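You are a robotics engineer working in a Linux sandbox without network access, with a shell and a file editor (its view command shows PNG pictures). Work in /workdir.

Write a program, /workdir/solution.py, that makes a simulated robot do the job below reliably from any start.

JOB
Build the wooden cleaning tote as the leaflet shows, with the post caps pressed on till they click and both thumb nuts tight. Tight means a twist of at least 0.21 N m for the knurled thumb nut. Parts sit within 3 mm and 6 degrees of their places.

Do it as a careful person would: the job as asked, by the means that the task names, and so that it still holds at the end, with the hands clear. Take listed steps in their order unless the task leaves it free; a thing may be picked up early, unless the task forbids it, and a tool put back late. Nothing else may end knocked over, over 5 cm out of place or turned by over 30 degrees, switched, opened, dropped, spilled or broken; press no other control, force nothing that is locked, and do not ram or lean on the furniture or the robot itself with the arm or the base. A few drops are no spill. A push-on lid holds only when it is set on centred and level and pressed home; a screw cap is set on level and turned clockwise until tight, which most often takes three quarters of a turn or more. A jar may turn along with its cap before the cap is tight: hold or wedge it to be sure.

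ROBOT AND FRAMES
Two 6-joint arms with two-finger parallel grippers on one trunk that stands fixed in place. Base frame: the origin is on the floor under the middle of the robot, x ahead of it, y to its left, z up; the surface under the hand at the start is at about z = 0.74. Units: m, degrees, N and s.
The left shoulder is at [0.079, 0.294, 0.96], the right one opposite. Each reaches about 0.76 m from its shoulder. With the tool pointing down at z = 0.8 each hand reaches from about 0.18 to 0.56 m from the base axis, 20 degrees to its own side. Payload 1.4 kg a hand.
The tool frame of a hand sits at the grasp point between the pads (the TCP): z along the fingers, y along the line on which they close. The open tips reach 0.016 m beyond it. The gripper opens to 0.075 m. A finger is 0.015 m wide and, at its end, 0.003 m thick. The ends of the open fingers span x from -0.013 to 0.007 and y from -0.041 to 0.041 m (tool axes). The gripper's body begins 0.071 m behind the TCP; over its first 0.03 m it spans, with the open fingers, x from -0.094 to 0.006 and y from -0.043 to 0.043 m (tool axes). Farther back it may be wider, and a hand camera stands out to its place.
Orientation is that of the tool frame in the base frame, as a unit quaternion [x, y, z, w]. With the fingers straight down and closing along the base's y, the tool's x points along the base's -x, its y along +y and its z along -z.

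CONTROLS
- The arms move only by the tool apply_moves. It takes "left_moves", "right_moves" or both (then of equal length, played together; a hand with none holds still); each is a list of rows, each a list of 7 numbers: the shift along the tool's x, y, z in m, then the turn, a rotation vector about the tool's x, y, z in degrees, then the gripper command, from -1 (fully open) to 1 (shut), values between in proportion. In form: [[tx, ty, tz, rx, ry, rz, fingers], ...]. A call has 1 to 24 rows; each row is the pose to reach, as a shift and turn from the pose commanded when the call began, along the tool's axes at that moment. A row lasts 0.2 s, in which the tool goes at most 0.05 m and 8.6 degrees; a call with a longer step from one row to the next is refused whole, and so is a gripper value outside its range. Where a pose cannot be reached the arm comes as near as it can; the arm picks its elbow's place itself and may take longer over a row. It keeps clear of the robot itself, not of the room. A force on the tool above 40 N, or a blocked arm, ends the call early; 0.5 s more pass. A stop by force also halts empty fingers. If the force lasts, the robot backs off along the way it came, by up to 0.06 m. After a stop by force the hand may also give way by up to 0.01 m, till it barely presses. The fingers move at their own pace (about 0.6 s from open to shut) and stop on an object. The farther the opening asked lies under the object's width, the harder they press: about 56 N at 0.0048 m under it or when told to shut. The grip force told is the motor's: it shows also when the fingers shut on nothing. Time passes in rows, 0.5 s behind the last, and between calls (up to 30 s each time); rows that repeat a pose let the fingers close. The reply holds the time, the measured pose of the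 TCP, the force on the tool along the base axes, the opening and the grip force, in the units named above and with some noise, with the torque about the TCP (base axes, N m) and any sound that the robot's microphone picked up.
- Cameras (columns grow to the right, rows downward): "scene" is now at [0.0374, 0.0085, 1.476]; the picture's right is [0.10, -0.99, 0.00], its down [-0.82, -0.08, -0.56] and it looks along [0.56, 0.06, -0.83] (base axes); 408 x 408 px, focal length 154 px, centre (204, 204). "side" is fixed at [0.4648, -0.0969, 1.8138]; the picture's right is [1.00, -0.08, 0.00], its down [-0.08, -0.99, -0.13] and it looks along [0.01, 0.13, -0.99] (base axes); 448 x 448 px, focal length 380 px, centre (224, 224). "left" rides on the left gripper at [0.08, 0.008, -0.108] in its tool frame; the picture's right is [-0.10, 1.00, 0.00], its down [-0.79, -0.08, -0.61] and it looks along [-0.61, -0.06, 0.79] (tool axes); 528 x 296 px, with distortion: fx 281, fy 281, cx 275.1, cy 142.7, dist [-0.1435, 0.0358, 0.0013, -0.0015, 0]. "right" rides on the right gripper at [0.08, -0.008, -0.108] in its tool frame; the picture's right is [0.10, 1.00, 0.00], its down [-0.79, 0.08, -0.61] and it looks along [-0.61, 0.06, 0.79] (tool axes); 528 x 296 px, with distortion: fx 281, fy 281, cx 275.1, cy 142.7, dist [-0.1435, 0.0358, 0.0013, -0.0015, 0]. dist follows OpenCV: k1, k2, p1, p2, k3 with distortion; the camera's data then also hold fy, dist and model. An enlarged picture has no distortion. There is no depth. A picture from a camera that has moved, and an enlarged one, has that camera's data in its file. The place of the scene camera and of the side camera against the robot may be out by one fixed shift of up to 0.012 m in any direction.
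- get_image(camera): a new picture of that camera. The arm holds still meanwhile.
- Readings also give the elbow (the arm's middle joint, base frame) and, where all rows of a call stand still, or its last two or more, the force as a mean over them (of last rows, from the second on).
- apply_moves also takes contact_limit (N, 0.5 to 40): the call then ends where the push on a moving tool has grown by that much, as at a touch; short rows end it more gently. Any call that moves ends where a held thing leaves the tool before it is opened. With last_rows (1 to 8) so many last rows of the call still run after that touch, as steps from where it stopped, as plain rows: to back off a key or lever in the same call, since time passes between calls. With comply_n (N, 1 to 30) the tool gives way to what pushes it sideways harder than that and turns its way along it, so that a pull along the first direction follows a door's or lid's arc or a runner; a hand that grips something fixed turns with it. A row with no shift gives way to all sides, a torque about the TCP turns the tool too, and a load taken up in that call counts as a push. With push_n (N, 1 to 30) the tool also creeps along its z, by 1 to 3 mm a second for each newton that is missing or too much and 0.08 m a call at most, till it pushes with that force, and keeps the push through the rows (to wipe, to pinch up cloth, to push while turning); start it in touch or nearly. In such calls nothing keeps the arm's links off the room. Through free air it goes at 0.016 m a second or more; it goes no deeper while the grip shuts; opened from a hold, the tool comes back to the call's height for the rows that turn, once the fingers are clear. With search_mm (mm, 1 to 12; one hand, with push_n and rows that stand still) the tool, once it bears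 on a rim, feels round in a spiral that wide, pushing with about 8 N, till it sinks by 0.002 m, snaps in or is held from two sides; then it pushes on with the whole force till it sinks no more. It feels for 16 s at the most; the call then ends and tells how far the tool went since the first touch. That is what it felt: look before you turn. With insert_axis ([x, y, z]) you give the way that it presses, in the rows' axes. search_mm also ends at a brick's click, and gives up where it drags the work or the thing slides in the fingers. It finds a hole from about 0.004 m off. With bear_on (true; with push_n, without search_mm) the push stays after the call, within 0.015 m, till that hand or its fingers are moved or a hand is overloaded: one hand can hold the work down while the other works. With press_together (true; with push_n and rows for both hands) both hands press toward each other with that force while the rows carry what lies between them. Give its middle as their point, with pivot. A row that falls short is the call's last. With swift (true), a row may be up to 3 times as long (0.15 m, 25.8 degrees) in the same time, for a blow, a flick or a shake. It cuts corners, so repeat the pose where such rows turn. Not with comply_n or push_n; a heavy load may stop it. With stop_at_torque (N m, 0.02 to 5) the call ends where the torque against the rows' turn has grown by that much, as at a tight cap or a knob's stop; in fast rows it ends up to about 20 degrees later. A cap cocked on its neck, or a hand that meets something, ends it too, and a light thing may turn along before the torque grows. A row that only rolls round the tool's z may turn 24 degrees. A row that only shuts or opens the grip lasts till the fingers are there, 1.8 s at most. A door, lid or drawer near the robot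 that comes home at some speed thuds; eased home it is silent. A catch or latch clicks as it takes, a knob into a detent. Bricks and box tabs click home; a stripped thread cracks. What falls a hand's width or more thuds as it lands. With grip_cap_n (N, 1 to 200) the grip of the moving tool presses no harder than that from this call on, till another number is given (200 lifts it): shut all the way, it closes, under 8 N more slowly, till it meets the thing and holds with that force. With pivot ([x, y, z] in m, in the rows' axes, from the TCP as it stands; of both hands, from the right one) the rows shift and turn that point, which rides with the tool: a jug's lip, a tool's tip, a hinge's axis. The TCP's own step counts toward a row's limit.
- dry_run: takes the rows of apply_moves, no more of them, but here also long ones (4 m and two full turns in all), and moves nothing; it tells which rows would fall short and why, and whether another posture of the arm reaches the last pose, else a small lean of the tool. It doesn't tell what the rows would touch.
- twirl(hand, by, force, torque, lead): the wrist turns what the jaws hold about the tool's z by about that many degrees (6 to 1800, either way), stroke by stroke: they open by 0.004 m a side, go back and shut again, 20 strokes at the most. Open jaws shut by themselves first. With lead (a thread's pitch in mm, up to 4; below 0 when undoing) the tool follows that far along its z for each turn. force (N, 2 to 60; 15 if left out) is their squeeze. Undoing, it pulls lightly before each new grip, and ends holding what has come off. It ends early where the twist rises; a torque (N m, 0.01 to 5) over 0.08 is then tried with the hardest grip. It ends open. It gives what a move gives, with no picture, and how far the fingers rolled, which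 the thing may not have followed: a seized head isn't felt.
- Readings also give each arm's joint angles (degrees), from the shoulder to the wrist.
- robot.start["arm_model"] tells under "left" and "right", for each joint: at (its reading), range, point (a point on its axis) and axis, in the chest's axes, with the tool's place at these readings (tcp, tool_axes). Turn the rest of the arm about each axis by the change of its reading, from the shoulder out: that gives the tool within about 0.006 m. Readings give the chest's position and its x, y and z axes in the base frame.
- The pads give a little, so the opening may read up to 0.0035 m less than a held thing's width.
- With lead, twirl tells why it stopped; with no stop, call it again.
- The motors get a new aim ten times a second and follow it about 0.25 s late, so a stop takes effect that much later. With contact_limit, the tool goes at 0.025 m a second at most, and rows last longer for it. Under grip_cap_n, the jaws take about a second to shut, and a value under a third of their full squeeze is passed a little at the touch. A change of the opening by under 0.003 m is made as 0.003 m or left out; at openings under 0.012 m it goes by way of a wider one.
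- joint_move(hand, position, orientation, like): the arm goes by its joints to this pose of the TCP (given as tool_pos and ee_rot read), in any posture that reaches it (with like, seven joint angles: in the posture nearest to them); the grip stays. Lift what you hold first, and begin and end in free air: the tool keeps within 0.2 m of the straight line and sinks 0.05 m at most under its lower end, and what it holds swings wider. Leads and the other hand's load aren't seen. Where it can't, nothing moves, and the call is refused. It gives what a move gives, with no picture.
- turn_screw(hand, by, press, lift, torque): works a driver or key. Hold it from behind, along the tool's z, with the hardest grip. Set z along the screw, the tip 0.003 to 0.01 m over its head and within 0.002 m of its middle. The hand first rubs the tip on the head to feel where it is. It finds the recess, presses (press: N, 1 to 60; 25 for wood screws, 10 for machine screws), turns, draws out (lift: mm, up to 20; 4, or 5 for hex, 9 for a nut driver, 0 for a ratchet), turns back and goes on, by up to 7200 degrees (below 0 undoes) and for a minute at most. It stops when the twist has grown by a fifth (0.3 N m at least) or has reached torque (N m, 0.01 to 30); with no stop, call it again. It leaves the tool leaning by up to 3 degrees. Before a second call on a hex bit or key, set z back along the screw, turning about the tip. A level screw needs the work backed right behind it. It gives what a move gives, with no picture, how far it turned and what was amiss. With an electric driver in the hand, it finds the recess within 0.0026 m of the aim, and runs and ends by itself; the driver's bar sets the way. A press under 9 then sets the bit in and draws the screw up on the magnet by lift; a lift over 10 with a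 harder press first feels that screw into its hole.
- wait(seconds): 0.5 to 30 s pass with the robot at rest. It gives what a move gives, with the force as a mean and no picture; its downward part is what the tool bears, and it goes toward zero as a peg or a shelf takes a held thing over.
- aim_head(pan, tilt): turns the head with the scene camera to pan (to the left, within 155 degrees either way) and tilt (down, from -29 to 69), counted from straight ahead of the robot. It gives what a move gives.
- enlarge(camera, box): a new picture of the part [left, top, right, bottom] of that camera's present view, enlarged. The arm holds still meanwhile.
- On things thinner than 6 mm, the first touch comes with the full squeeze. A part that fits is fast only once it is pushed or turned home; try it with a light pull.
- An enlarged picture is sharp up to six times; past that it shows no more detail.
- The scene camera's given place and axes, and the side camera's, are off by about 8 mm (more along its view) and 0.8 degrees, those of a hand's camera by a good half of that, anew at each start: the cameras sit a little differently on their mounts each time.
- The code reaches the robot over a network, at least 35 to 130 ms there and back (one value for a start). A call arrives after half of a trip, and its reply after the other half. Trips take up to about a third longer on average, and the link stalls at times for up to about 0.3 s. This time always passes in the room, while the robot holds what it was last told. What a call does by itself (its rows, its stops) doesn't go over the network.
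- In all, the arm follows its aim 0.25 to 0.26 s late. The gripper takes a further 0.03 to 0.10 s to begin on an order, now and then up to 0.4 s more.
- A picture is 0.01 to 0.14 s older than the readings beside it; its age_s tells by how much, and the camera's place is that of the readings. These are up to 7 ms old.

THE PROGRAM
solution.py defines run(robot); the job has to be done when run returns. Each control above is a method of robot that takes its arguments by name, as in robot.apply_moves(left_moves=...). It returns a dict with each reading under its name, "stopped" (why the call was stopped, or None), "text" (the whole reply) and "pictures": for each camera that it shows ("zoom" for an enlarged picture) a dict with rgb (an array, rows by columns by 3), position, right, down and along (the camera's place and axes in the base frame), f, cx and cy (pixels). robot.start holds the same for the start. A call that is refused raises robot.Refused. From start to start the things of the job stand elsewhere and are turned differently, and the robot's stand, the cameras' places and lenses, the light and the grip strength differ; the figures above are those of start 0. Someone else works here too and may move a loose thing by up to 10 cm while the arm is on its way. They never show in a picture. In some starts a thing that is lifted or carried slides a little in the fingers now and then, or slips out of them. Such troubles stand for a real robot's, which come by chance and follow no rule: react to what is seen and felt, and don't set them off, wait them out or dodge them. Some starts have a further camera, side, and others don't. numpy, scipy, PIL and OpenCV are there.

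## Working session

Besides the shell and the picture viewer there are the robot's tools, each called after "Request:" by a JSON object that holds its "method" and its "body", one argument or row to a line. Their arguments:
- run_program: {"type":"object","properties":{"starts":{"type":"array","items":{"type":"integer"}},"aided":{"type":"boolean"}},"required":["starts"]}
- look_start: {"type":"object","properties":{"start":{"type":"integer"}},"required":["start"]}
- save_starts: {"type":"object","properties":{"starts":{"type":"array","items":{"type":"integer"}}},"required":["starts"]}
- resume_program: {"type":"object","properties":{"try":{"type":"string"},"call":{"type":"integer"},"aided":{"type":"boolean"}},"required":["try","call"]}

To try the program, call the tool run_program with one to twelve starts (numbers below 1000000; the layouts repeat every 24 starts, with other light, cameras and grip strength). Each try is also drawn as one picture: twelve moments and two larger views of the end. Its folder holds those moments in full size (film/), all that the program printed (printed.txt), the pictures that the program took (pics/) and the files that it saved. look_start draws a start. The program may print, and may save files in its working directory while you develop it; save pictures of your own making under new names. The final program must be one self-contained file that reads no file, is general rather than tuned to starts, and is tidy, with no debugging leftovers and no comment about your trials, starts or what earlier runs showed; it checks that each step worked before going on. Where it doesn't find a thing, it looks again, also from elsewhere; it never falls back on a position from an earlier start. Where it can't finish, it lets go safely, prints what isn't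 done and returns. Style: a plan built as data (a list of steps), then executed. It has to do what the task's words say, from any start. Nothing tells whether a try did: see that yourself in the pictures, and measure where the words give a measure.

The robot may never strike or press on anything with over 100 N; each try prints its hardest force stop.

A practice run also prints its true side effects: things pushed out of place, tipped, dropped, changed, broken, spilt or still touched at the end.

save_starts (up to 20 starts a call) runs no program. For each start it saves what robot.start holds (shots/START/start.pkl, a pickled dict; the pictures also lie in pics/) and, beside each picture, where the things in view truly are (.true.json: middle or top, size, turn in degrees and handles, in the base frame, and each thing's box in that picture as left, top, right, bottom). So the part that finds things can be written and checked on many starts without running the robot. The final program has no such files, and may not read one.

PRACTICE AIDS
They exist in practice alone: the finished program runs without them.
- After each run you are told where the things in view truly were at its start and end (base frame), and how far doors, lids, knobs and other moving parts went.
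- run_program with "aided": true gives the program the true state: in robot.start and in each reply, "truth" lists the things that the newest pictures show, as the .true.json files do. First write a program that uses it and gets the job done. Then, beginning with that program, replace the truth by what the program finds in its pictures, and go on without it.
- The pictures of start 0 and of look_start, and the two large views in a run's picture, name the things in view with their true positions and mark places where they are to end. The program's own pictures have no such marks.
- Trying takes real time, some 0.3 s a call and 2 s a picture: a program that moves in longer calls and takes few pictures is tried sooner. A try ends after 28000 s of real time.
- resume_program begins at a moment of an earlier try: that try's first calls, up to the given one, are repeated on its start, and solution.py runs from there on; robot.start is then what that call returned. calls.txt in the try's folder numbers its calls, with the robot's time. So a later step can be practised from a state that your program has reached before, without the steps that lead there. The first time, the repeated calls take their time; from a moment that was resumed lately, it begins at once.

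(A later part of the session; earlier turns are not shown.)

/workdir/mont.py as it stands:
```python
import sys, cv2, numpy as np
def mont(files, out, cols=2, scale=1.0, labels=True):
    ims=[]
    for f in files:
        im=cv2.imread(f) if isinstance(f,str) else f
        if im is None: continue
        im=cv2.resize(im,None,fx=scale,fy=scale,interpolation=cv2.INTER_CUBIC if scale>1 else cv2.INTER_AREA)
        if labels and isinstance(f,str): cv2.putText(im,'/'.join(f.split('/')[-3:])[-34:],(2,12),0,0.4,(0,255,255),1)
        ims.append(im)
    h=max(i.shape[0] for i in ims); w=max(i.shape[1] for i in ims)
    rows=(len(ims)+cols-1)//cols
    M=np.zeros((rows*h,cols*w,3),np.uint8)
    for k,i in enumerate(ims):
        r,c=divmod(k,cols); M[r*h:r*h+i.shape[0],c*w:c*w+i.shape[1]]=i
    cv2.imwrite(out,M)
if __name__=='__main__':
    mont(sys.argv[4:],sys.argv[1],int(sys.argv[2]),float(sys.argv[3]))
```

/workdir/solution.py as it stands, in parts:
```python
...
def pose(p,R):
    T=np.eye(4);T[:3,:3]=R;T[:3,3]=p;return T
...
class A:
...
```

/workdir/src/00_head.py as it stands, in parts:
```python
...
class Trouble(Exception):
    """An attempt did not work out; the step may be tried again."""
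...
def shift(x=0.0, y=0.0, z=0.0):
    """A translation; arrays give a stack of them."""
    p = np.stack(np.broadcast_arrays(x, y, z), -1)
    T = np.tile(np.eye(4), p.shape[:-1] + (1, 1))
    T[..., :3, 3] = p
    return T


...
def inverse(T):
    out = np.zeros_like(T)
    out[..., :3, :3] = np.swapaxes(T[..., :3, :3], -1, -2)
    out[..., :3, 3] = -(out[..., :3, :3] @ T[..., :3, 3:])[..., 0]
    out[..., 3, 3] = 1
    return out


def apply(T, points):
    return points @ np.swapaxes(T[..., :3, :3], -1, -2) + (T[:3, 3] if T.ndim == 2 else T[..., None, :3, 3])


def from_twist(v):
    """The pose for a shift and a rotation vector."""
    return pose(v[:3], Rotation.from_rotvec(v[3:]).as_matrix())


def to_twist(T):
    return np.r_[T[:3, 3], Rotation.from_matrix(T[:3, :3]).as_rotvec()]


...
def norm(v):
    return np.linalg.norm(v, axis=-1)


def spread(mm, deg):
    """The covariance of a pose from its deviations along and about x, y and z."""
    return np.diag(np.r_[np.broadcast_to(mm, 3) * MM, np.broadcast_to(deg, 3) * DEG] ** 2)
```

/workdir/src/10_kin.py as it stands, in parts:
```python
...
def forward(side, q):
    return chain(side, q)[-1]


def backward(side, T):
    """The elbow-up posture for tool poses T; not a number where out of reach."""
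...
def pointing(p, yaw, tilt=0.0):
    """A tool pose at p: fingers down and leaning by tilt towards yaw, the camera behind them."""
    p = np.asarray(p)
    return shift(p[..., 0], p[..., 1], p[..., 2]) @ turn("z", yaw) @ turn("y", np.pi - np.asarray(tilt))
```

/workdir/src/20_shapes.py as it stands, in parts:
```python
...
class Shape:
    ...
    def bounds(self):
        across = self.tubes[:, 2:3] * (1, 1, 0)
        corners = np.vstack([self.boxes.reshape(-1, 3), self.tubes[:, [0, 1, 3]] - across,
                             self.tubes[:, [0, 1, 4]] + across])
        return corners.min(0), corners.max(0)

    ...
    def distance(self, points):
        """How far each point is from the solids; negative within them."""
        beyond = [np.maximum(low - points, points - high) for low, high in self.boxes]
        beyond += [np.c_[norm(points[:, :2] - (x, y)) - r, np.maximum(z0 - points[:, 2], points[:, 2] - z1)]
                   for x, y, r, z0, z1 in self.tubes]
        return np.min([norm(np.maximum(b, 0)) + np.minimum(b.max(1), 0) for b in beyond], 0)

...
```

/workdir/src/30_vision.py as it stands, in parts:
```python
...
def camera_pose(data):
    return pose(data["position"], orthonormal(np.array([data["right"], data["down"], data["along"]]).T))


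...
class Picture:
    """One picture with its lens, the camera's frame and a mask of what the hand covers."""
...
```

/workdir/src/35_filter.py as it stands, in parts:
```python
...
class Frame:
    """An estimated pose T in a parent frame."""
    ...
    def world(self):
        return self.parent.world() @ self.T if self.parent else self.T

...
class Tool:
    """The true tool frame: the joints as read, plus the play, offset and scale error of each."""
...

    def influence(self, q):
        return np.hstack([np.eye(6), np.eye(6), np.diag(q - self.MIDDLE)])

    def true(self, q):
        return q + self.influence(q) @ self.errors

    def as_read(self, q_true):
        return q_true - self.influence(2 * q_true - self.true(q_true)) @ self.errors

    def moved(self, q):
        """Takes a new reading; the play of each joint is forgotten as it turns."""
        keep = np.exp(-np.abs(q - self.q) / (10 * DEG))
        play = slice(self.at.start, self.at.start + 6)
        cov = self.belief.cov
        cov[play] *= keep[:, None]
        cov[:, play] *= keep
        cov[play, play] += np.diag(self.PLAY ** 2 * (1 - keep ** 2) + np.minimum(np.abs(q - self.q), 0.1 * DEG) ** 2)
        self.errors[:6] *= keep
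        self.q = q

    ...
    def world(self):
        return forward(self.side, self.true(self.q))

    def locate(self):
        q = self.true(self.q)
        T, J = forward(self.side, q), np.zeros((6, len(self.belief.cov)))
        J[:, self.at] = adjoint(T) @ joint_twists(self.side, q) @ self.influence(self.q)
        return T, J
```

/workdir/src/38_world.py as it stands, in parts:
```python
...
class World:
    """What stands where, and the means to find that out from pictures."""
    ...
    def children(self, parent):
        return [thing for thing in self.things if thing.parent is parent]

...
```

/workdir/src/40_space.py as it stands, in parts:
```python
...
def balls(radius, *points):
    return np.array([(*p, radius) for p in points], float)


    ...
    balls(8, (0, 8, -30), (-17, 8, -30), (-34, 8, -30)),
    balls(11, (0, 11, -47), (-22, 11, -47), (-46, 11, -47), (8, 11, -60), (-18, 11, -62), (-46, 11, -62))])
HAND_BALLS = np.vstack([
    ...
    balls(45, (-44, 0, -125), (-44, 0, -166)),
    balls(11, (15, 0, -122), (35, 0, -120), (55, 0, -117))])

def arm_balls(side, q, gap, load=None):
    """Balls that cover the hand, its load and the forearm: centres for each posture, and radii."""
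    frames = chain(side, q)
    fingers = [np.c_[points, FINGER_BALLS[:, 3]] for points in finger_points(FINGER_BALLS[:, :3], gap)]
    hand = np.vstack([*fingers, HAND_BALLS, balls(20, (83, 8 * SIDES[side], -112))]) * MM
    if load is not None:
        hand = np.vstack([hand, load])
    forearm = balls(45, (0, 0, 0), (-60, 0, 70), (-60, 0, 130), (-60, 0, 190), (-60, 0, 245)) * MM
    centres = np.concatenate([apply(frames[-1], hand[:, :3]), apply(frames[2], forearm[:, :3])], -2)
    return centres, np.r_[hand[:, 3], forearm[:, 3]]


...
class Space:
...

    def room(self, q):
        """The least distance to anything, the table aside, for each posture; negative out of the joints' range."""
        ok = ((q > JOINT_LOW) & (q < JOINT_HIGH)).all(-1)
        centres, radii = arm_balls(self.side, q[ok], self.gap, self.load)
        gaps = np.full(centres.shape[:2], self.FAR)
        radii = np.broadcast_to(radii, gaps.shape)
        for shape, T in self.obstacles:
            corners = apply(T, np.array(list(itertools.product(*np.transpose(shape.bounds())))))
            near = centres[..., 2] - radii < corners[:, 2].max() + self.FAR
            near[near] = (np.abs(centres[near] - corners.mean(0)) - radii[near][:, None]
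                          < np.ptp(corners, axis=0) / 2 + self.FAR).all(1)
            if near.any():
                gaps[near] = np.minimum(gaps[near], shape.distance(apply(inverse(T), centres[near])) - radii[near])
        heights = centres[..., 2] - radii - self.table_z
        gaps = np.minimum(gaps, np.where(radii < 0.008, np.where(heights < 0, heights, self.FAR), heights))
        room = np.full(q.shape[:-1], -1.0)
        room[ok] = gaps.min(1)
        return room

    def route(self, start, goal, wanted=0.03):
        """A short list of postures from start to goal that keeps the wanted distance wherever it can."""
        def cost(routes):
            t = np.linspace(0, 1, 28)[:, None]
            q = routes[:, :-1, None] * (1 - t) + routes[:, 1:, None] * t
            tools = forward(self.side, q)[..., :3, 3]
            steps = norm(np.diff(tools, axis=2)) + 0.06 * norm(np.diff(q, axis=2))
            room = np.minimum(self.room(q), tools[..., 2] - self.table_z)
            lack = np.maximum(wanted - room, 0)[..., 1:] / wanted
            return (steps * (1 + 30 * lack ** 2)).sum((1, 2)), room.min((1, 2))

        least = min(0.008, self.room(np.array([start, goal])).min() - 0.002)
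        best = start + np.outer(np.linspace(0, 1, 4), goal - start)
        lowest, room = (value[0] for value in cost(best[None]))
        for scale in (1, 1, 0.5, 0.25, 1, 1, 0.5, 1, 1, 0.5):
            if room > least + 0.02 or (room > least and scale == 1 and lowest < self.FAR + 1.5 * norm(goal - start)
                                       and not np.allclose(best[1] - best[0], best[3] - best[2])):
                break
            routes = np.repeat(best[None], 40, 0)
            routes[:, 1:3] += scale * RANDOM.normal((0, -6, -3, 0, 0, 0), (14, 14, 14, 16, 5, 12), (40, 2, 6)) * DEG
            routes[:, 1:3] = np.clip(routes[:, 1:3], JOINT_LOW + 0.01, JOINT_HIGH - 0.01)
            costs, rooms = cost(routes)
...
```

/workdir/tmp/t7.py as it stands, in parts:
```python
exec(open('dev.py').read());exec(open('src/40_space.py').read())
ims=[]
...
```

View /workdir/tmp/m.png

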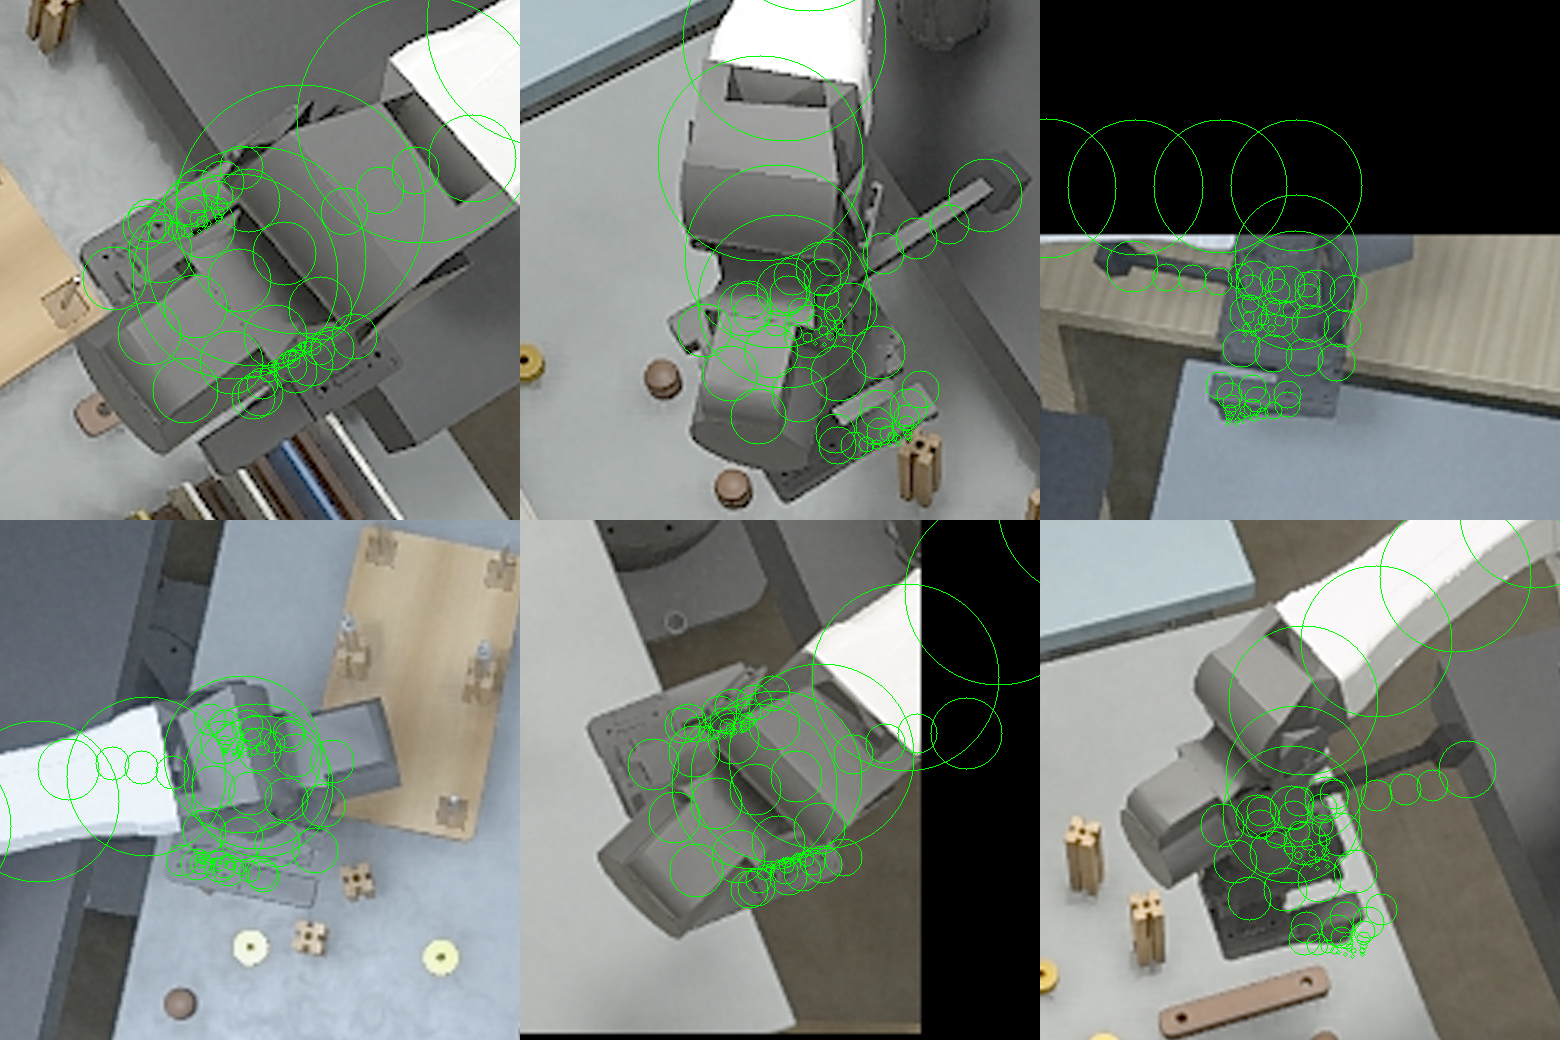

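View /workdir/tmp/m2.png

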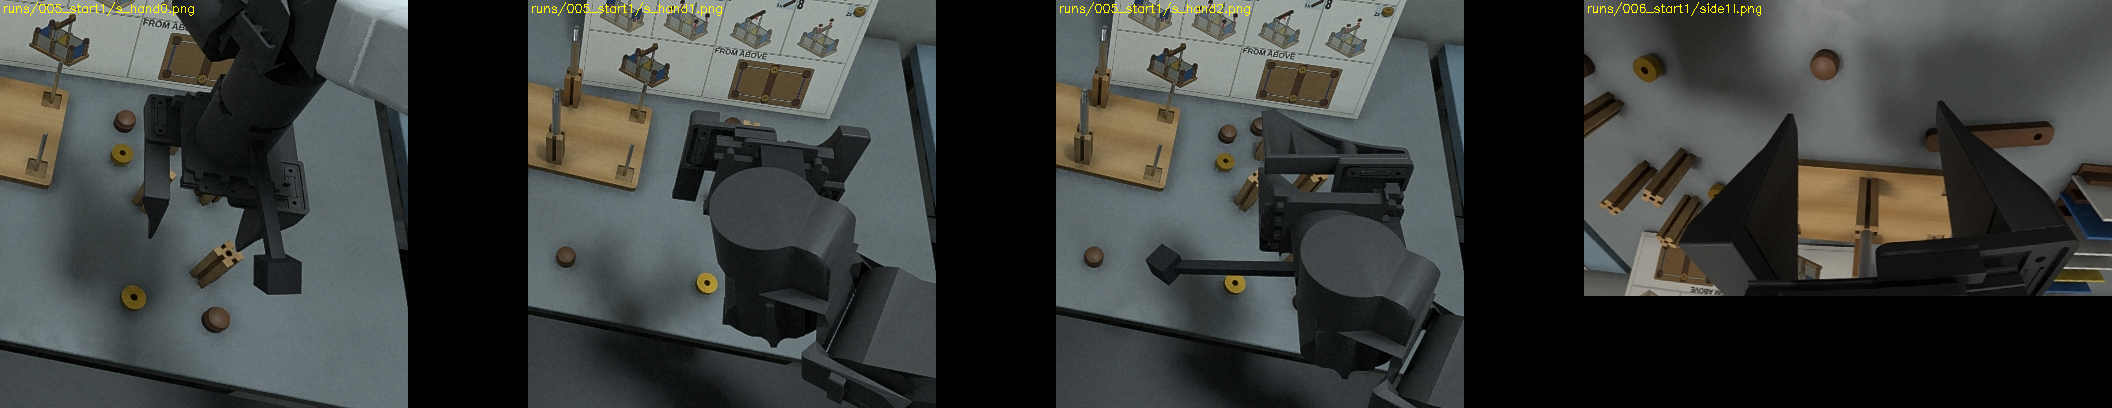

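```bash
cd /workdir && python3 - <<'E'
s=open('src/40_space.py').read()
s=s.replace("(8, 11, -60), (-18, 11, -62), (-46, 11, -62))])","(8, 11, -60), (-18, 11, -66), (-42, 11, -66),\n          (-66, 11, -72), (-86, 11, -74))])")
s=s.replace("balls(11, (15, 0, -122), (35, 0, -120), (55, 0, -117))","balls(10, (12, 0, -124), (30, 0, -124), (48, 0, -123), (66, 0, -123))").replace("balls(20, (83, 8 * SIDES[side], -112))","balls(21, (88, 8 * SIDES[side], -119))")
s=s.replace('''    centres = np.concatenate([apply(frames[-1], hand[:, :3]), apply(frames[2], forearm[:, :3])], -2)
    return centres, np.r_[hand[:, 3], forearm[:, 3]]''','''    parts = ((frames[-1], hand), (frames[3], balls(38, (-45, 0, 74)) * MM), (frames[2], forearm))
    return (np.concatenate([apply(T, part[:, :3]) for T, part in parts], -2),
            np.concatenate([part[:, 3] for _, part in parts]))''')
a=s.index('    def room(self, q):')
s=s[:a]+'''    def room(self, q):
        """For each posture the least distance to anything (negative out of reach) and the height over the table."""
        ok = ((q > JOINT_LOW) & (q < JOINT_HIGH)).all(-1)
        centres, radii = arm_balls(self.side, q[ok], self.gap, self.load)
        radii = np.broadcast_to(radii, centres.shape[:2])
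        heights = centres[..., 2] - radii - self.table_z
        gaps = np.where((radii < 0.016) & (heights > 0), self.FAR, np.minimum(heights, self.FAR))
        for shape, T in self.obstacles:
            corners = apply(T, np.array(list(itertools.product(*np.transpose(shape.bounds())))))
            near = heights + self.table_z < corners[:, 2].max() + self.FAR
            near[near] = (np.abs(centres[near] - corners.mean(0)) - radii[near][:, None]
                          < np.ptp(corners, axis=0) / 2 + self.FAR).all(1)
            if near.any():
                gaps[near] = np.minimum(gaps[near], shape.distance(apply(inverse(T), centres[near])) - radii[near])
        room, height = np.full(ok.shape, -1.0), np.zeros(ok.shape)
        room[ok], height[ok] = gaps.min(1), heights.min(1)
        return room, height

    def route(self, start, goal, wanted):
        """Four postures from start to goal; the way between them keeps the wanted distance wherever it can."""
        least = min(wanted / 3, self.room(np.array([start, goal]))[0].min() - 1.5 * MM)

        def costs(routes):
            t = np.linspace(0, 1, 20)[:, None]
            q = routes[:, :-1, None] * (1 - t) + routes[:, 1:, None] * t
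            steps = norm(np.diff(forward(self.side, q)[..., :3, 3], axis=2)) + 0.05 * norm(np.diff(q, axis=2))
            room, height = (value[..., 1:] for value in self.room(q))
            strain = 30 * np.maximum(1 - room / wanted, 0) ** 2 + 10 * np.maximum(1 - height / 0.11, 0) ** 2
            return (steps * (1 + strain)).sum((1, 2)) + 1000 * ((room < least) | (height < 0)).any((1, 2))

        best = start + np.outer(np.linspace(0, 1, 4), goal - start)
        lowest = costs(best[None])[0]
        for k, scale in enumerate((1, 0.6, 0.3, 1, 0.3) * 4):
            if k % 5 == 0 and k and lowest < 1000:
                break
            routes = np.repeat(best[None], 24, 0)
            routes[:, 1:3] += RANDOM.normal((0, -6, -4, 0, 0, 0), (12, 12, 12, 12, 4, 12), (24, 2, 6)) * DEG * scale
            routes[:, 1:3] = np.clip(routes[:, 1:3], JOINT_LOW + 6 * DEG, JOINT_HIGH - 6 * DEG)
            found = costs(routes)
            if found.min() < lowest:
                best, lowest = routes[found.argmin()], found.min()
        if lowest >= 1000:
            raise Trouble("there is no free way for the arm")
        return best


'''
open('src/40_space.py','w').write(s)
s=open('src/35_filter.py').read()
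a=s.index('    def influence(self, q):');b=s.index('    def moved(self, q):')
s=s[:a]+'''    def true(self, q):
        play, offset, scale = self.errors.reshape(3, 6)
        return q + play + offset + scale * (q - self.MIDDLE)

    def as_read(self, q_true):
        return 2 * q_true - self.true(q_true)

'''+s[b:]
s=s.replace("@ self.influence(self.q)","@ np.c_[np.eye(6), np.eye(6), np.diag(q - self.MIDDLE)]")
s=s.replace("        return 2 * q_true - self.true(q_true)\n","        play, offset, scale = self.errors.reshape(3, 6)\n        return (q_true - play - offset + scale * self.MIDDLE) / (1 + scale)\n")
open('src/35_filter.py','w').write(s)
E
cat > src/50_arm.py <<'E'
# --------------------------------------------------------------------- arm

FULL_GAP = 0.075
PARKED = np.array([85, -3, 108, 75, 0, 0]) * DEG


def between(A, B, share):
    return A @ from_twist(to_twist(inverse(A) @ B) * share)


class Arm:
    """Moves one arm and takes its pictures.  Poses are true ones unless they are called read or commanded."""

    def __init__(self, robot, world, side):
        self.robot, self.world, self.side = robot, world, side
        self.reply = robot.start
        self.command = self.read()
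        self.opening = self.gap()
        self.tool = Tool(world.belief, side, backward(side, self.command))
        self.mount = inverse(self.command) @ camera_pose(robot.start["pictures"][side])
        self.camera = Frame(world.belief, self.tool, self.mount, spread((3, 3, 5.5), 0.3))

    def read(self):
        turned = Rotation.from_quat(self.reply[self.side + "_ee_rot"]).as_matrix()
        return pose(self.reply[self.side + "_tool_pos"], turned)

    def gap(self):
        return self.reply[self.side + "_finger_gap"]

    def load(self):
        return next(iter(self.world.children(self.tool)), None)

    def note(self, reply):
        self.reply = reply
        q = backward(self.side, self.read())
        if np.isfinite(q).all():
            self.tool.moved(q)

    def send(self, commands, **options):
        """One call, with a row for each commanded pose."""
        fingers = float(np.clip(1 - 2 * self.opening / FULL_GAP, -1, 1))
        twists = [to_twist(inverse(self.command) @ T) for T in commands]
        rows = [[*map(float, v[:3]), *map(float, v[3:] / DEG), fingers] for v in twists]
        self.note(self.robot.apply_moves(**{self.side + "_moves": rows}, **options))
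        self.command = self.read() if self.reply["stopped"] or options else commands[-1]

    def follow(self, commands, speed):
        """Leads the command through some poses, at a speed in m/s, starting and ending gently."""
        commands = [self.command, *commands]
        legs = [to_twist(inverse(A) @ B) for A, B in zip(commands, commands[1:])]
        marks = np.cumsum([0] + [max(norm(v[:3]), 0.25 * norm(v[3:]), 1e-9) for v in legs])
        count = int(np.ceil(marks[-1] / (0.2 * speed))) + 2 * (marks[-1] > 0.02)
        pace = np.minimum(np.minimum(np.arange(count) + 1, count - np.arange(count)), 3)
        places = np.interp(np.cumsum(pace) / pace.sum() * marks[-1], marks, np.arange(len(marks)))
        rows = [between(commands[k], commands[k + 1], t - k)
                for t in places for k in [min(int(t), len(legs) - 1)]]
        for first in range(0, count, 24):
            self.send(rows[first:first + 24])
            if self.reply["stopped"]:
                raise Trouble("the arm was stopped: " + str(self.reply["stopped"]))

    def grip(self, opening):
        self.opening = opening
        self.send([self.command])

    def look(self, around=None, radius=0.0):
        """A picture from the hand's camera, enlarged around a point if one is given."""
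        if around is None:
            data = self.robot.get_image(camera=self.side)["pictures"][self.side]
        else:
            lens = self.robot.start["pictures"][self.side]
            point = apply(inverse(self.camera.world()), around)
            size = np.array(lens["rgb"].shape[1::-1])
            half = size * np.clip(lens["f"] * radius / point[2] / size[1], 0.1, 0.5)
            middle = np.clip(point[:2] / point[2] * lens["f"] + (lens["cx"], lens["cy"]), half, size - half)
            box = [int(v) for v in np.r_[middle - half, middle + half]]
            data = self.robot.enlarge(camera=self.side, box=box)["pictures"]["zoom"]
        self.tool.moved(backward(self.side, camera_pose(data) @ inverse(self.mount)))
        return Picture(data, self.camera)


E
cat > build.sh <<'E'
#!/bin/bash
# usage: build.sh [extra dev files...]
cd /workdir; cat src/*.py "$@" > solution.py; python3 -m py_compile solution.py && echo built $(wc -l < solution.py)
E
chmod +x build.sh
cat > tmp/e1.py <<'E'
import sys,pickle
def run(robot):
    W=World();A=Arm(robot,W,'left');out=[]
    for yaw,p in((-50,(.36,.30,.93)),):
        A.follow([pointing(p,yaw*DEG)],.12)
        qc=backward('left',A.command)
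        def step(dq,n=1):
            nonlocal qc
            qc=qc+dq*DEG;A.send([forward('left',qc)]*n);out.append((qc/DEG,A.tool.q/DEG,A.reply['t']))
        for k in range(3):step(np.zeros(6))
        for sg,n in((1,8),(-1,12),(1,10)):
            for k in range(n):step(sg*.1*np.array([1,1,-1,1,1,1]))
        for k in range(3):step(np.zeros(6),4)
        for sg in(-1,1,-1,1):step(sg*.8*np.array([1,1,-1,1,1,1]));step(np.zeros(6))
    pickle.dump(out,open('out.pkl','wb'))
E
./build.sh tmp/e1.py
```

```text
built 1064
```

Request:
{"method": "run_program", "body": {
  "starts": [2,7],
  "aided": true
}}

```text
start 2: the program ran to its end; ended at 38 s after 45 calls; force stops 0; side effects: none; picture: runs/008_start2/film.png
truly, at the start (base frame, m): tote base middle [0.399, -0.01, 0.834], turned 89.0 degrees; grooved post middle [0.323, -0.423, 0.78], turned -146.0 degrees; grooved post middle [0.384, -0.198, 0.78], turned 112.0 degrees; grooved post middle [0.253, -0.213, 0.78], turned 57.0 degrees; grooved post middle [0.354, -0.252, 0.78], turned 90.0 degrees; tote panel middle [0.33, 0.225, 0.783], turned -90.0 degrees; tote panel middle [0.398, 0.225, 0.783], turned -90.0 degrees; tote panel middle [0.432, 0.225, 0.783], turned -90.0 degrees; tote panel middle [0.534, 0.224, 0.783], turned -90.0 degrees; tote panel middle [0.364, 0.225, 0.783], turned -90.0 degrees; tote panel middle [0.5, 0.225, 0.783], turned -90.0 degrees; tote panel middle [0.466, 0.225, 0.783], turned -90.0 degrees; handle bar middle [0.626, -0.034, 0.747], turned -83.0 degrees; post cap middle [0.546, -0.406, 0.751], turned 32.0 degrees; post cap middle [0.252, -0.323, 0.751], turned 106.0 degrees; post cap middle [0.555, -0.295, 0.751], turned -140.0 degrees
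truly, at the end (base frame, m): tote base middle [0.399, -0.01, 0.834], turned 89.0 degrees; grooved post middle [0.323, -0.423, 0.78], turned -146.0 degrees; grooved post middle [0.384, -0.198, 0.78], turned 112.0 degrees; grooved post middle [0.253, -0.213, 0.78], turned 57.0 degrees; grooved post middle [0.354, -0.252, 0.78], turned 90.0 degrees; tote panel middle [0.33, 0.225, 0.783], turned -90.0 degrees; tote panel middle [0.398, 0.225, 0.783], turned -90.0 degrees; tote panel middle [0.432, 0.225, 0.783], turned -90.0 degrees; tote panel middle [0.534, 0.224, 0.783], turned -90.0 degrees; tote panel middle [0.364, 0.225, 0.783], turned -90.0 degrees; tote panel middle [0.5, 0.225, 0.783], turned -90.0 degrees; tote panel middle [0.466, 0.225, 0.783], turned -90.0 degrees; handle bar middle [0.626, -0.034, 0.747], turned -83.0 degrees; post cap middle [0.546, -0.406, 0.751], turned 32.0 degrees; post cap middle [0.252, -0.323, 0.751], turned 106.0 degrees; post cap middle [0.555, -0.295, 0.751], turned -140.0 degrees

start 7: the program ran to its end; ended at 40 s after 45 calls; force stops 0; side effects: none; picture: runs/008_start7/film.png
truly, at the start (base frame, m): tote base middle [0.521, 0.039, 0.834], turned -91.0 degrees; grooved post middle [0.362, -0.265, 0.78], turned 122.0 degrees; grooved post middle [0.485, -0.135, 0.78], turned 37.0 degrees; grooved post middle [0.505, -0.291, 0.78], turned -89.0 degrees; grooved post middle [0.357, 0.024, 0.78], turned -103.0 degrees; tote panel middle [0.462, 0.339, 0.783], turned -76.0 degrees; tote panel middle [0.528, 0.356, 0.783], turned -76.0 degrees; tote panel middle [0.561, 0.365, 0.783], turned -76.0 degrees; tote panel middle [0.66, 0.39, 0.783], turned -76.0 degrees; tote panel middle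 [0.495, 0.348, 0.783], turned -76.0 degrees; tote panel middle [0.627, 0.382, 0.783], turned -76.0 degrees; tote panel middle [0.594, 0.373, 0.783], turned -76.0 degrees; handle bar middle [0.36, 0.198, 0.747], turned -136.0 degrees; post cap middle [0.431, -0.246, 0.751], turned 172.0 degrees; post cap middle [0.616, -0.306, 0.751], turned 80.0 degrees; post cap middle [0.32, 0.086, 0.751], turned -154.0 degrees
truly, at the end (base frame, m): tote base middle [0.521, 0.039, 0.834], turned -91.0 degrees; grooved post middle [0.362, -0.265, 0.78], turned 122.0 degrees; grooved post middle [0.485, -0.135, 0.78], turned 37.0 degrees; grooved post middle [0.505, -0.291, 0.78], turned -89.0 degrees; grooved post middle [0.357, 0.024, 0.78], turned -103.0 degrees; tote panel middle [0.462, 0.339, 0.783], turned -76.0 degrees; tote panel middle [0.528, 0.356, 0.783], turned -76.0 degrees; tote panel middle [0.561, 0.365, 0.783], turned -76.0 degrees; tote panel middle [0.66, 0.39, 0.783], turned -76.0 degrees; tote panel middle [0.495, 0.348, 0.783], turned -76.0 degrees; tote panel middle [0.627, 0.382, 0.783], turned -76.0 degrees; tote panel middle [0.594, 0.373, 0.783], turned -76.0 degrees; handle bar middle [0.36, 0.198, 0.747], turned -136.0 degrees; post cap middle [0.431, -0.246, 0.751], turned 172.0 degrees; post cap middle [0.616, -0.306, 0.751], turned 80.0 degrees; post cap middle [0.32, 0.086, 0.751], turned -154.0 degrees
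```

```bash
cd /workdir && cat > plot.py <<'E'
import cv2,numpy as np
def plot(series,size=(260,260),title='',xy=False):
    im=np.full((size[1],size[0],3),255,np.uint8);cols=[(200,0,0),(0,0,220),(0,150,0),(150,0,150),(0,140,200),(0,0,0)]
    P=[np.array(s,float) if xy else np.c_[np.arange(len(s)),s] for s in series];A=np.vstack(P);lo,hi=np.nanmin(A,0),np.nanmax(A,0)+1e-9
    for p,c in zip(P,cols*5):
        u=((p-lo)/(hi-lo)*(np.array(size)-30)+15);u[:,1]=size[1]-u[:,1];u=u.astype(np.int32)
        cv2.polylines(im,[u],False,c,1,cv2.LINE_AA)
        for v in u:cv2.circle(im,tuple(v),2,c,-1)
    cv2.putText(im,'%s %.2f..%.2f'%(title,lo[1],hi[1]),(2,11),0,.4,(0,0,0),1);return im
E
python3 - <<'E'
import pickle,numpy as np
from plot import plot
from mont import mont
ims=[]
for s in(2,7):
    o=pickle.load(open(f'runs/008_start{s}/out.pkl','rb'));c=np.array([x[0] for x in o]);q=np.array([x[1] for x in o])
    for j in range(6):ims.append(plot([c[:,j]-c[0,j],q[:,j]-c[0,j]],(520,240),'s%d J%d'%(s,j+1)))
mont(ims,'tmp/m.png',3)
E
```

```text
(no output)
```

View /workdir/tmp/m.png

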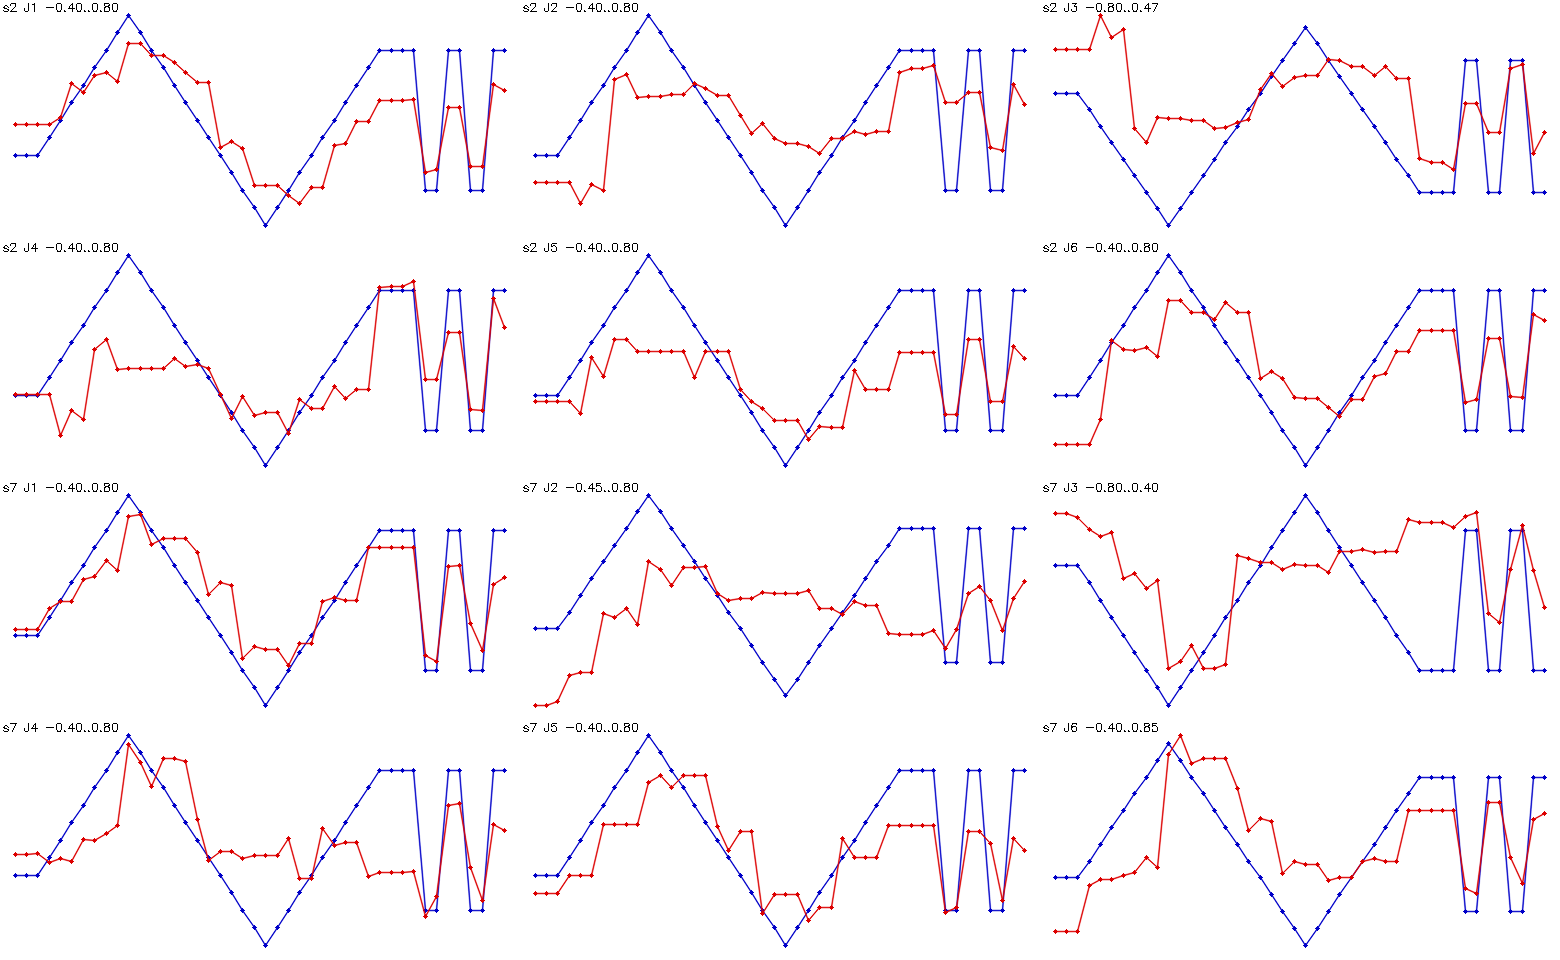

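```bash
cd /workdir && cat > tmp/e1.py <<'E'
import sys,pickle
def run(robot):
    sys.stdout=open('out.txt','w',buffering=1);np.set_printoptions(precision=1,suppress=True,linewidth=220)
    W=World();A=Arm(robot,W,'left');tip=np.array([0,0,.065])
    def err(T): return (apply(A.read(),tip)-apply(T,tip))*1e3
    def show(n,E): print(n,' '.join('%5.1f/%4.1f'%(norm(e[:2]),e[2]) for e in E))
    def fix(C,T,g):
        return between(np.eye(4),np.eye(4),0)@C@from_twist(g*to_twist(inverse(A.read())@T))
    for yaw,p in((-50,(.36,.30,.93)),(0,(.42,.12,.91)),(-90,(.33,.05,.90))):
        T=pointing(p,yaw*DEG)
        A.follow([shift(z=.03)@T],.12);C=T;E=[]
        for k in range(5):
            A.send([shift(z=.012)@C]*2+[shift(z=z)@C for z in(.006,0)]);E.append(err(T));C=fix(C,T,.8)
        show('ilc',E);E=[]
        for z in(1,2,3):
            A.send([shift(z=-z*.002)@C]);E.append(err(shift(z=-z*.002)@T))
        show(' then',E)
        for amp in(1.,.6):
            A.follow([shift(z=.03)@T],.12);C=T;E=[]
            for k in range(4):
                q=backward('left',C);A.send([forward('left',q+a*amp*DEG*np.array([.6,1,-1.3,1,1,1])) for a in(1.2,-1.05,.9,-.75,.6,-.45,.3,0)]);E.append(err(T));C=fix(C,T,.8)
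            show('dither%.1f'%amp,E)
        E=[]
        for z in(1,2,3,4):
            A.send([shift(z=-z*.003)@C]);E.append(err(shift(z=-z*.003)@T))
        show(' then',E)
        A.follow([shift(z=.04)@T],.12);A.follow([shift(z=.021)@T],.05);C=shift(z=.021)@T;E=[]
        for z in range(18,-1,-3):
            C=shift(z=-.003)@C;A.send([C]);G=shift(z=z*MM)@T;E.append(err(G));C=fix(C,G,.6)
        show('stairs',E)
        A.follow([shift(z=.04)@T],.12);A.follow([T],.05);C=T;E=[]
        for k in range(7):
            E.append(err(T));C=fix(C,T,.7);A.send([C])
        show('plain',E)
E
./build.sh tmp/e1.py
```

```text
built 1083
```

Request:
{"method": "run_program", "body": {
  "starts": [2,7],
  "aided": true
}}

```text
start 2: the program ran to its end; ended at 156 s after 123 calls; force stops 0; side effects: none; picture: runs/009_start2/film.png
truly, at the start (base frame, m): tote base middle [0.399, -0.01, 0.834], turned 89.0 degrees; grooved post middle [0.323, -0.423, 0.78], turned -146.0 degrees; grooved post middle [0.384, -0.198, 0.78], turned 112.0 degrees; grooved post middle [0.253, -0.213, 0.78], turned 57.0 degrees; grooved post middle [0.354, -0.252, 0.78], turned 90.0 degrees; tote panel middle [0.33, 0.225, 0.783], turned -90.0 degrees; tote panel middle [0.398, 0.225, 0.783], turned -90.0 degrees; tote panel middle [0.432, 0.225, 0.783], turned -90.0 degrees; tote panel middle [0.534, 0.224, 0.783], turned -90.0 degrees; tote panel middle [0.364, 0.225, 0.783], turned -90.0 degrees; tote panel middle [0.5, 0.225, 0.783], turned -90.0 degrees; tote panel middle [0.466, 0.225, 0.783], turned -90.0 degrees; handle bar middle [0.626, -0.034, 0.747], turned -83.0 degrees; post cap middle [0.546, -0.406, 0.751], turned 32.0 degrees; post cap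 middle [0.252, -0.323, 0.751], turned 106.0 degrees; post cap middle [0.555, -0.295, 0.751], turned -140.0 degrees
truly, at the end (base frame, m): tote base middle [0.399, -0.01, 0.834], turned 89.0 degrees; grooved post middle [0.323, -0.423, 0.78], turned -146.0 degrees; grooved post middle [0.384, -0.198, 0.78], turned 112.0 degrees; grooved post middle [0.253, -0.213, 0.78], turned 57.0 degrees; grooved post middle [0.354, -0.252, 0.78], turned 90.0 degrees; tote panel middle [0.33, 0.225, 0.783], turned -90.0 degrees; tote panel middle [0.398, 0.225, 0.783], turned -90.0 degrees; tote panel middle [0.432, 0.225, 0.783], turned -90.0 degrees; tote panel middle [0.534, 0.224, 0.783], turned -90.0 degrees; tote panel middle [0.364, 0.225, 0.783], turned -90.0 degrees; tote panel middle [0.5, 0.225, 0.783], turned -90.0 degrees; tote panel middle [0.466, 0.225, 0.783], turned -90.0 degrees; handle bar middle [0.626, -0.034, 0.747], turned -83.0 degrees; post cap middle [0.546, -0.406, 0.751], turned 32.0 degrees; post cap middle [0.252, -0.323, 0.751], turned 106.0 degrees; post cap middle [0.555, -0.295, 0.751], turned -140.0 degrees

start 7: the program crashed; ended at 110 s after 85 calls; force stops 0; side effects: none; picture: runs/009_start7/film.png
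truly, at the start (base frame, m): tote base middle [0.521, 0.039, 0.834], turned -91.0 degrees; grooved post middle [0.362, -0.265, 0.78], turned 122.0 degrees; grooved post middle [0.485, -0.135, 0.78], turned 37.0 degrees; grooved post middle [0.505, -0.291, 0.78], turned -89.0 degrees; grooved post middle [0.357, 0.024, 0.78], turned -103.0 degrees; tote panel middle [0.462, 0.339, 0.783], turned -76.0 degrees; tote panel middle [0.528, 0.356, 0.783], turned -76.0 degrees; tote panel middle [0.561, 0.365, 0.783], turned -76.0 degrees; tote panel middle [0.66, 0.39, 0.783], turned -76.0 degrees; tote panel middle [0.495, 0.348, 0.783], turned -76.0 degrees; tote panel middle [0.627, 0.382, 0.783], turned -76.0 degrees; tote panel middle [0.594, 0.373, 0.783], turned -76.0 degrees; handle bar middle [0.36, 0.198, 0.747], turned -136.0 degrees; post cap middle [0.431, -0.246, 0.751], turned 172.0 degrees; post cap middle [0.616, -0.306, 0.751], turned 80.0 degrees; post cap middle [0.32, 0.086, 0.751], turned -154.0 degrees
truly, at the end (base frame, m): tote base middle [0.521, 0.039, 0.834], turned -91.0 degrees; grooved post middle [0.362, -0.265, 0.78], turned 122.0 degrees; grooved post middle [0.485, -0.135, 0.78], turned 37.0 degrees; grooved post middle [0.505, -0.291, 0.78], turned -89.0 degrees; grooved post middle [0.357, 0.024, 0.78], turned -103.0 degrees; tote panel middle [0.462, 0.339, 0.783], turned -76.0 degrees; tote panel middle [0.528, 0.356, 0.783], turned -76.0 degrees; tote panel middle [0.561, 0.365, 0.783], turned -76.0 degrees; tote panel middle [0.66, 0.39, 0.783], turned -76.0 degrees; tote panel middle [0.495, 0.348, 0.783], turned -76.0 degrees; tote panel middle [0.627, 0.382, 0.783], turned -76.0 degrees; tote panel middle [0.594,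 0.373, 0.783], turned -76.0 degrees; handle bar middle [0.36, 0.198, 0.747], turned -136.0 degrees; post cap middle [0.431, -0.246, 0.751], turned 172.0 degrees; post cap middle [0.616, -0.306, 0.751], turned 80.0 degrees; post cap middle [0.32, 0.086, 0.751], turned -154.0 degrees
Traceback (most recent call last):
  File "solution.py", line 1062, in run
    A.send([shift(z=.012)@C]*2+[shift(z=z)@C for z in(.006,0)]);E.append(err(T));C=fix(C,T,.8)
    ~~~~~~^^^^^^^^^^^^^^^^^^^^^^^^^^^^^^^^^^^^^^^^^^^^^^^^^^^^^
  File "solution.py", line 1012, in send
    self.note(self.robot.apply_moves(**{self.side + "_moves": rows}, **options))
              ~~~~~~~~~~~~~~~~~~~~~~^^^^^^^^^^^^^^^^^^^^^^^^^^^^^^^^^^^^^^^^^^^
Refused: row 1 steps farther than a row can; nothing moved
```

```bash
cd /workdir && cat runs/009_start*/out.txt
```

```text
ilc   1.3/ 1.8   0.3/ 1.0   0.3/ 0.5   0.3/-0.2   1.2/-0.5
 then   0.7/-1.3   0.9/-1.4   0.8/-1.2
dither1.0   1.1/-0.8   0.2/-0.1   0.5/ 0.5   0.3/-0.7
dither0.6   0.9/-0.6   0.6/ 0.7   0.3/-0.4   0.8/-0.9
 then   0.6/ 2.0   1.2/ 2.7   1.5/ 4.0   0.8/ 2.9
stairs   0.5/ 0.4   0.4/ 0.0   0.1/ 0.5   0.2/-0.3   0.3/ 0.6   0.9/ 0.5   1.4/-0.2
plain   0.2/ 2.5   0.8/ 0.3   0.6/-1.3   0.3/-1.0   0.7/-1.2   0.4/-0.2   0.8/ 0.2
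ilc   1.0/ 3.0   1.0/ 0.2   1.3/ 0.5   1.9/-2.4   0.7/-0.6
 then   0.6/-0.5   0.9/ 1.2   1.2/ 1.3
dither1.0   1.3/-1.5   0.9/-0.4   0.8/ 0.3   2.4/ 0.0
dither0.6   0.4/ 0.5   0.5/-2.0   0.9/ 0.7   0.6/ 0.4
 then   1.3/ 2.3   0.1/ 1.8   1.2/ 2.1   0.4/ 2.2
stairs   1.8/-2.3   0.9/-0.4   1.0/ 1.1   0.6/ 0.7   1.0/ 0.7   0.7/ 1.9   1.0/-1.2
plain   1.0/ 0.5   1.3/ 0.1   0.2/ 0.4   0.8/ 0.7   1.2/ 0.3   1.4/-0.9   0.7/ 0.4
ilc   1.2/ 2.0   1.8/ 0.6   1.0/-2.5   1.2/-0.6   0.4/ 0.5
 then   1.0/ 1.9   1.1/ 1.6   1.3/ 1.7
dither1.0   1.2/-0.1   1.2/-0.1   0.7/-0.3   0.9/-0.9
dither0.6   0.6/ 0.5   0.8/-2.2   0.7/-1.6   0.9/ 1.7
 then   1.4/ 3.6   1.9/ 4.3   1.5/ 3.9   2.5/ 3.0
stairs   0.4/ 1.7   1.2/ 1.0   0.8/ 0.6   0.4/-0.1   0.6/-0.2   0.2/-0.3   1.0/-1.9
plain   1.3/ 1.9   0.4/ 0.4   0.4/ 0.5   1.9/-1.2   0.6/-3.3   1.6/-2.0   1.5/-1.9
ilc   0.3/ 2.5   0.8/ 1.0   0.8/ 0.4   1.4/-0.2   1.0/-0.6
 then   0.8/-1.0   1.2/-0.7   0.6/ 0.2
dither1.0   1.0/ 0.1   0.1/-0.4   0.4/-0.3   0.9/ 0.7
dither0.6   1.4/-0.5   0.9/ 0.2   1.9/-0.1   1.3/-0.3
 then   0.5/ 2.1   1.8/ 2.8   1.5/ 2.7   1.0/ 2.9
stairs   0.4/ 0.9   0.4/ 0.3   0.7/ 0.4   0.3/ 1.0   0.8/ 0.7   0.6/ 0.5   1.4/-0.6
plain   0.6/ 2.7   0.3/ 0.1   0.6/ 0.1   0.3/-0.1   0.5/ 0.0   0.7/-0.7   0.9/-2.1
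ilc   1.0/ 1.3   2.3/ 2.2   2.1/-3.9   1.4/ 0.9   2.0/ 1.3
 then   1.2/-0.3   0.2/ 0.7   1.1/ 1.7
dither1.0   2.0/ 1.0   1.6/-0.4   1.0/ 0.3   1.3/-1.2
dither0.6   1.8/-1.3   0.3/ 0.5   1.6/ 1.1   0.8/-1.1
 then   1.2/-0.3   1.3/-0.1   1.2/ 0.2   1.7/ 0.4
stairs   0.8/-0.3   1.7/-1.3   0.2/ 0.4   0.9/-1.2   0.7/ 0.8   1.1/ 0.3   1.7/ 0.4
plain   0.5/ 1.7   0.4/ 1.3   1.4/-1.7   1.5/-1.4   0.7/-1.3   1.3/-0.7   2.0/ 0.8
```

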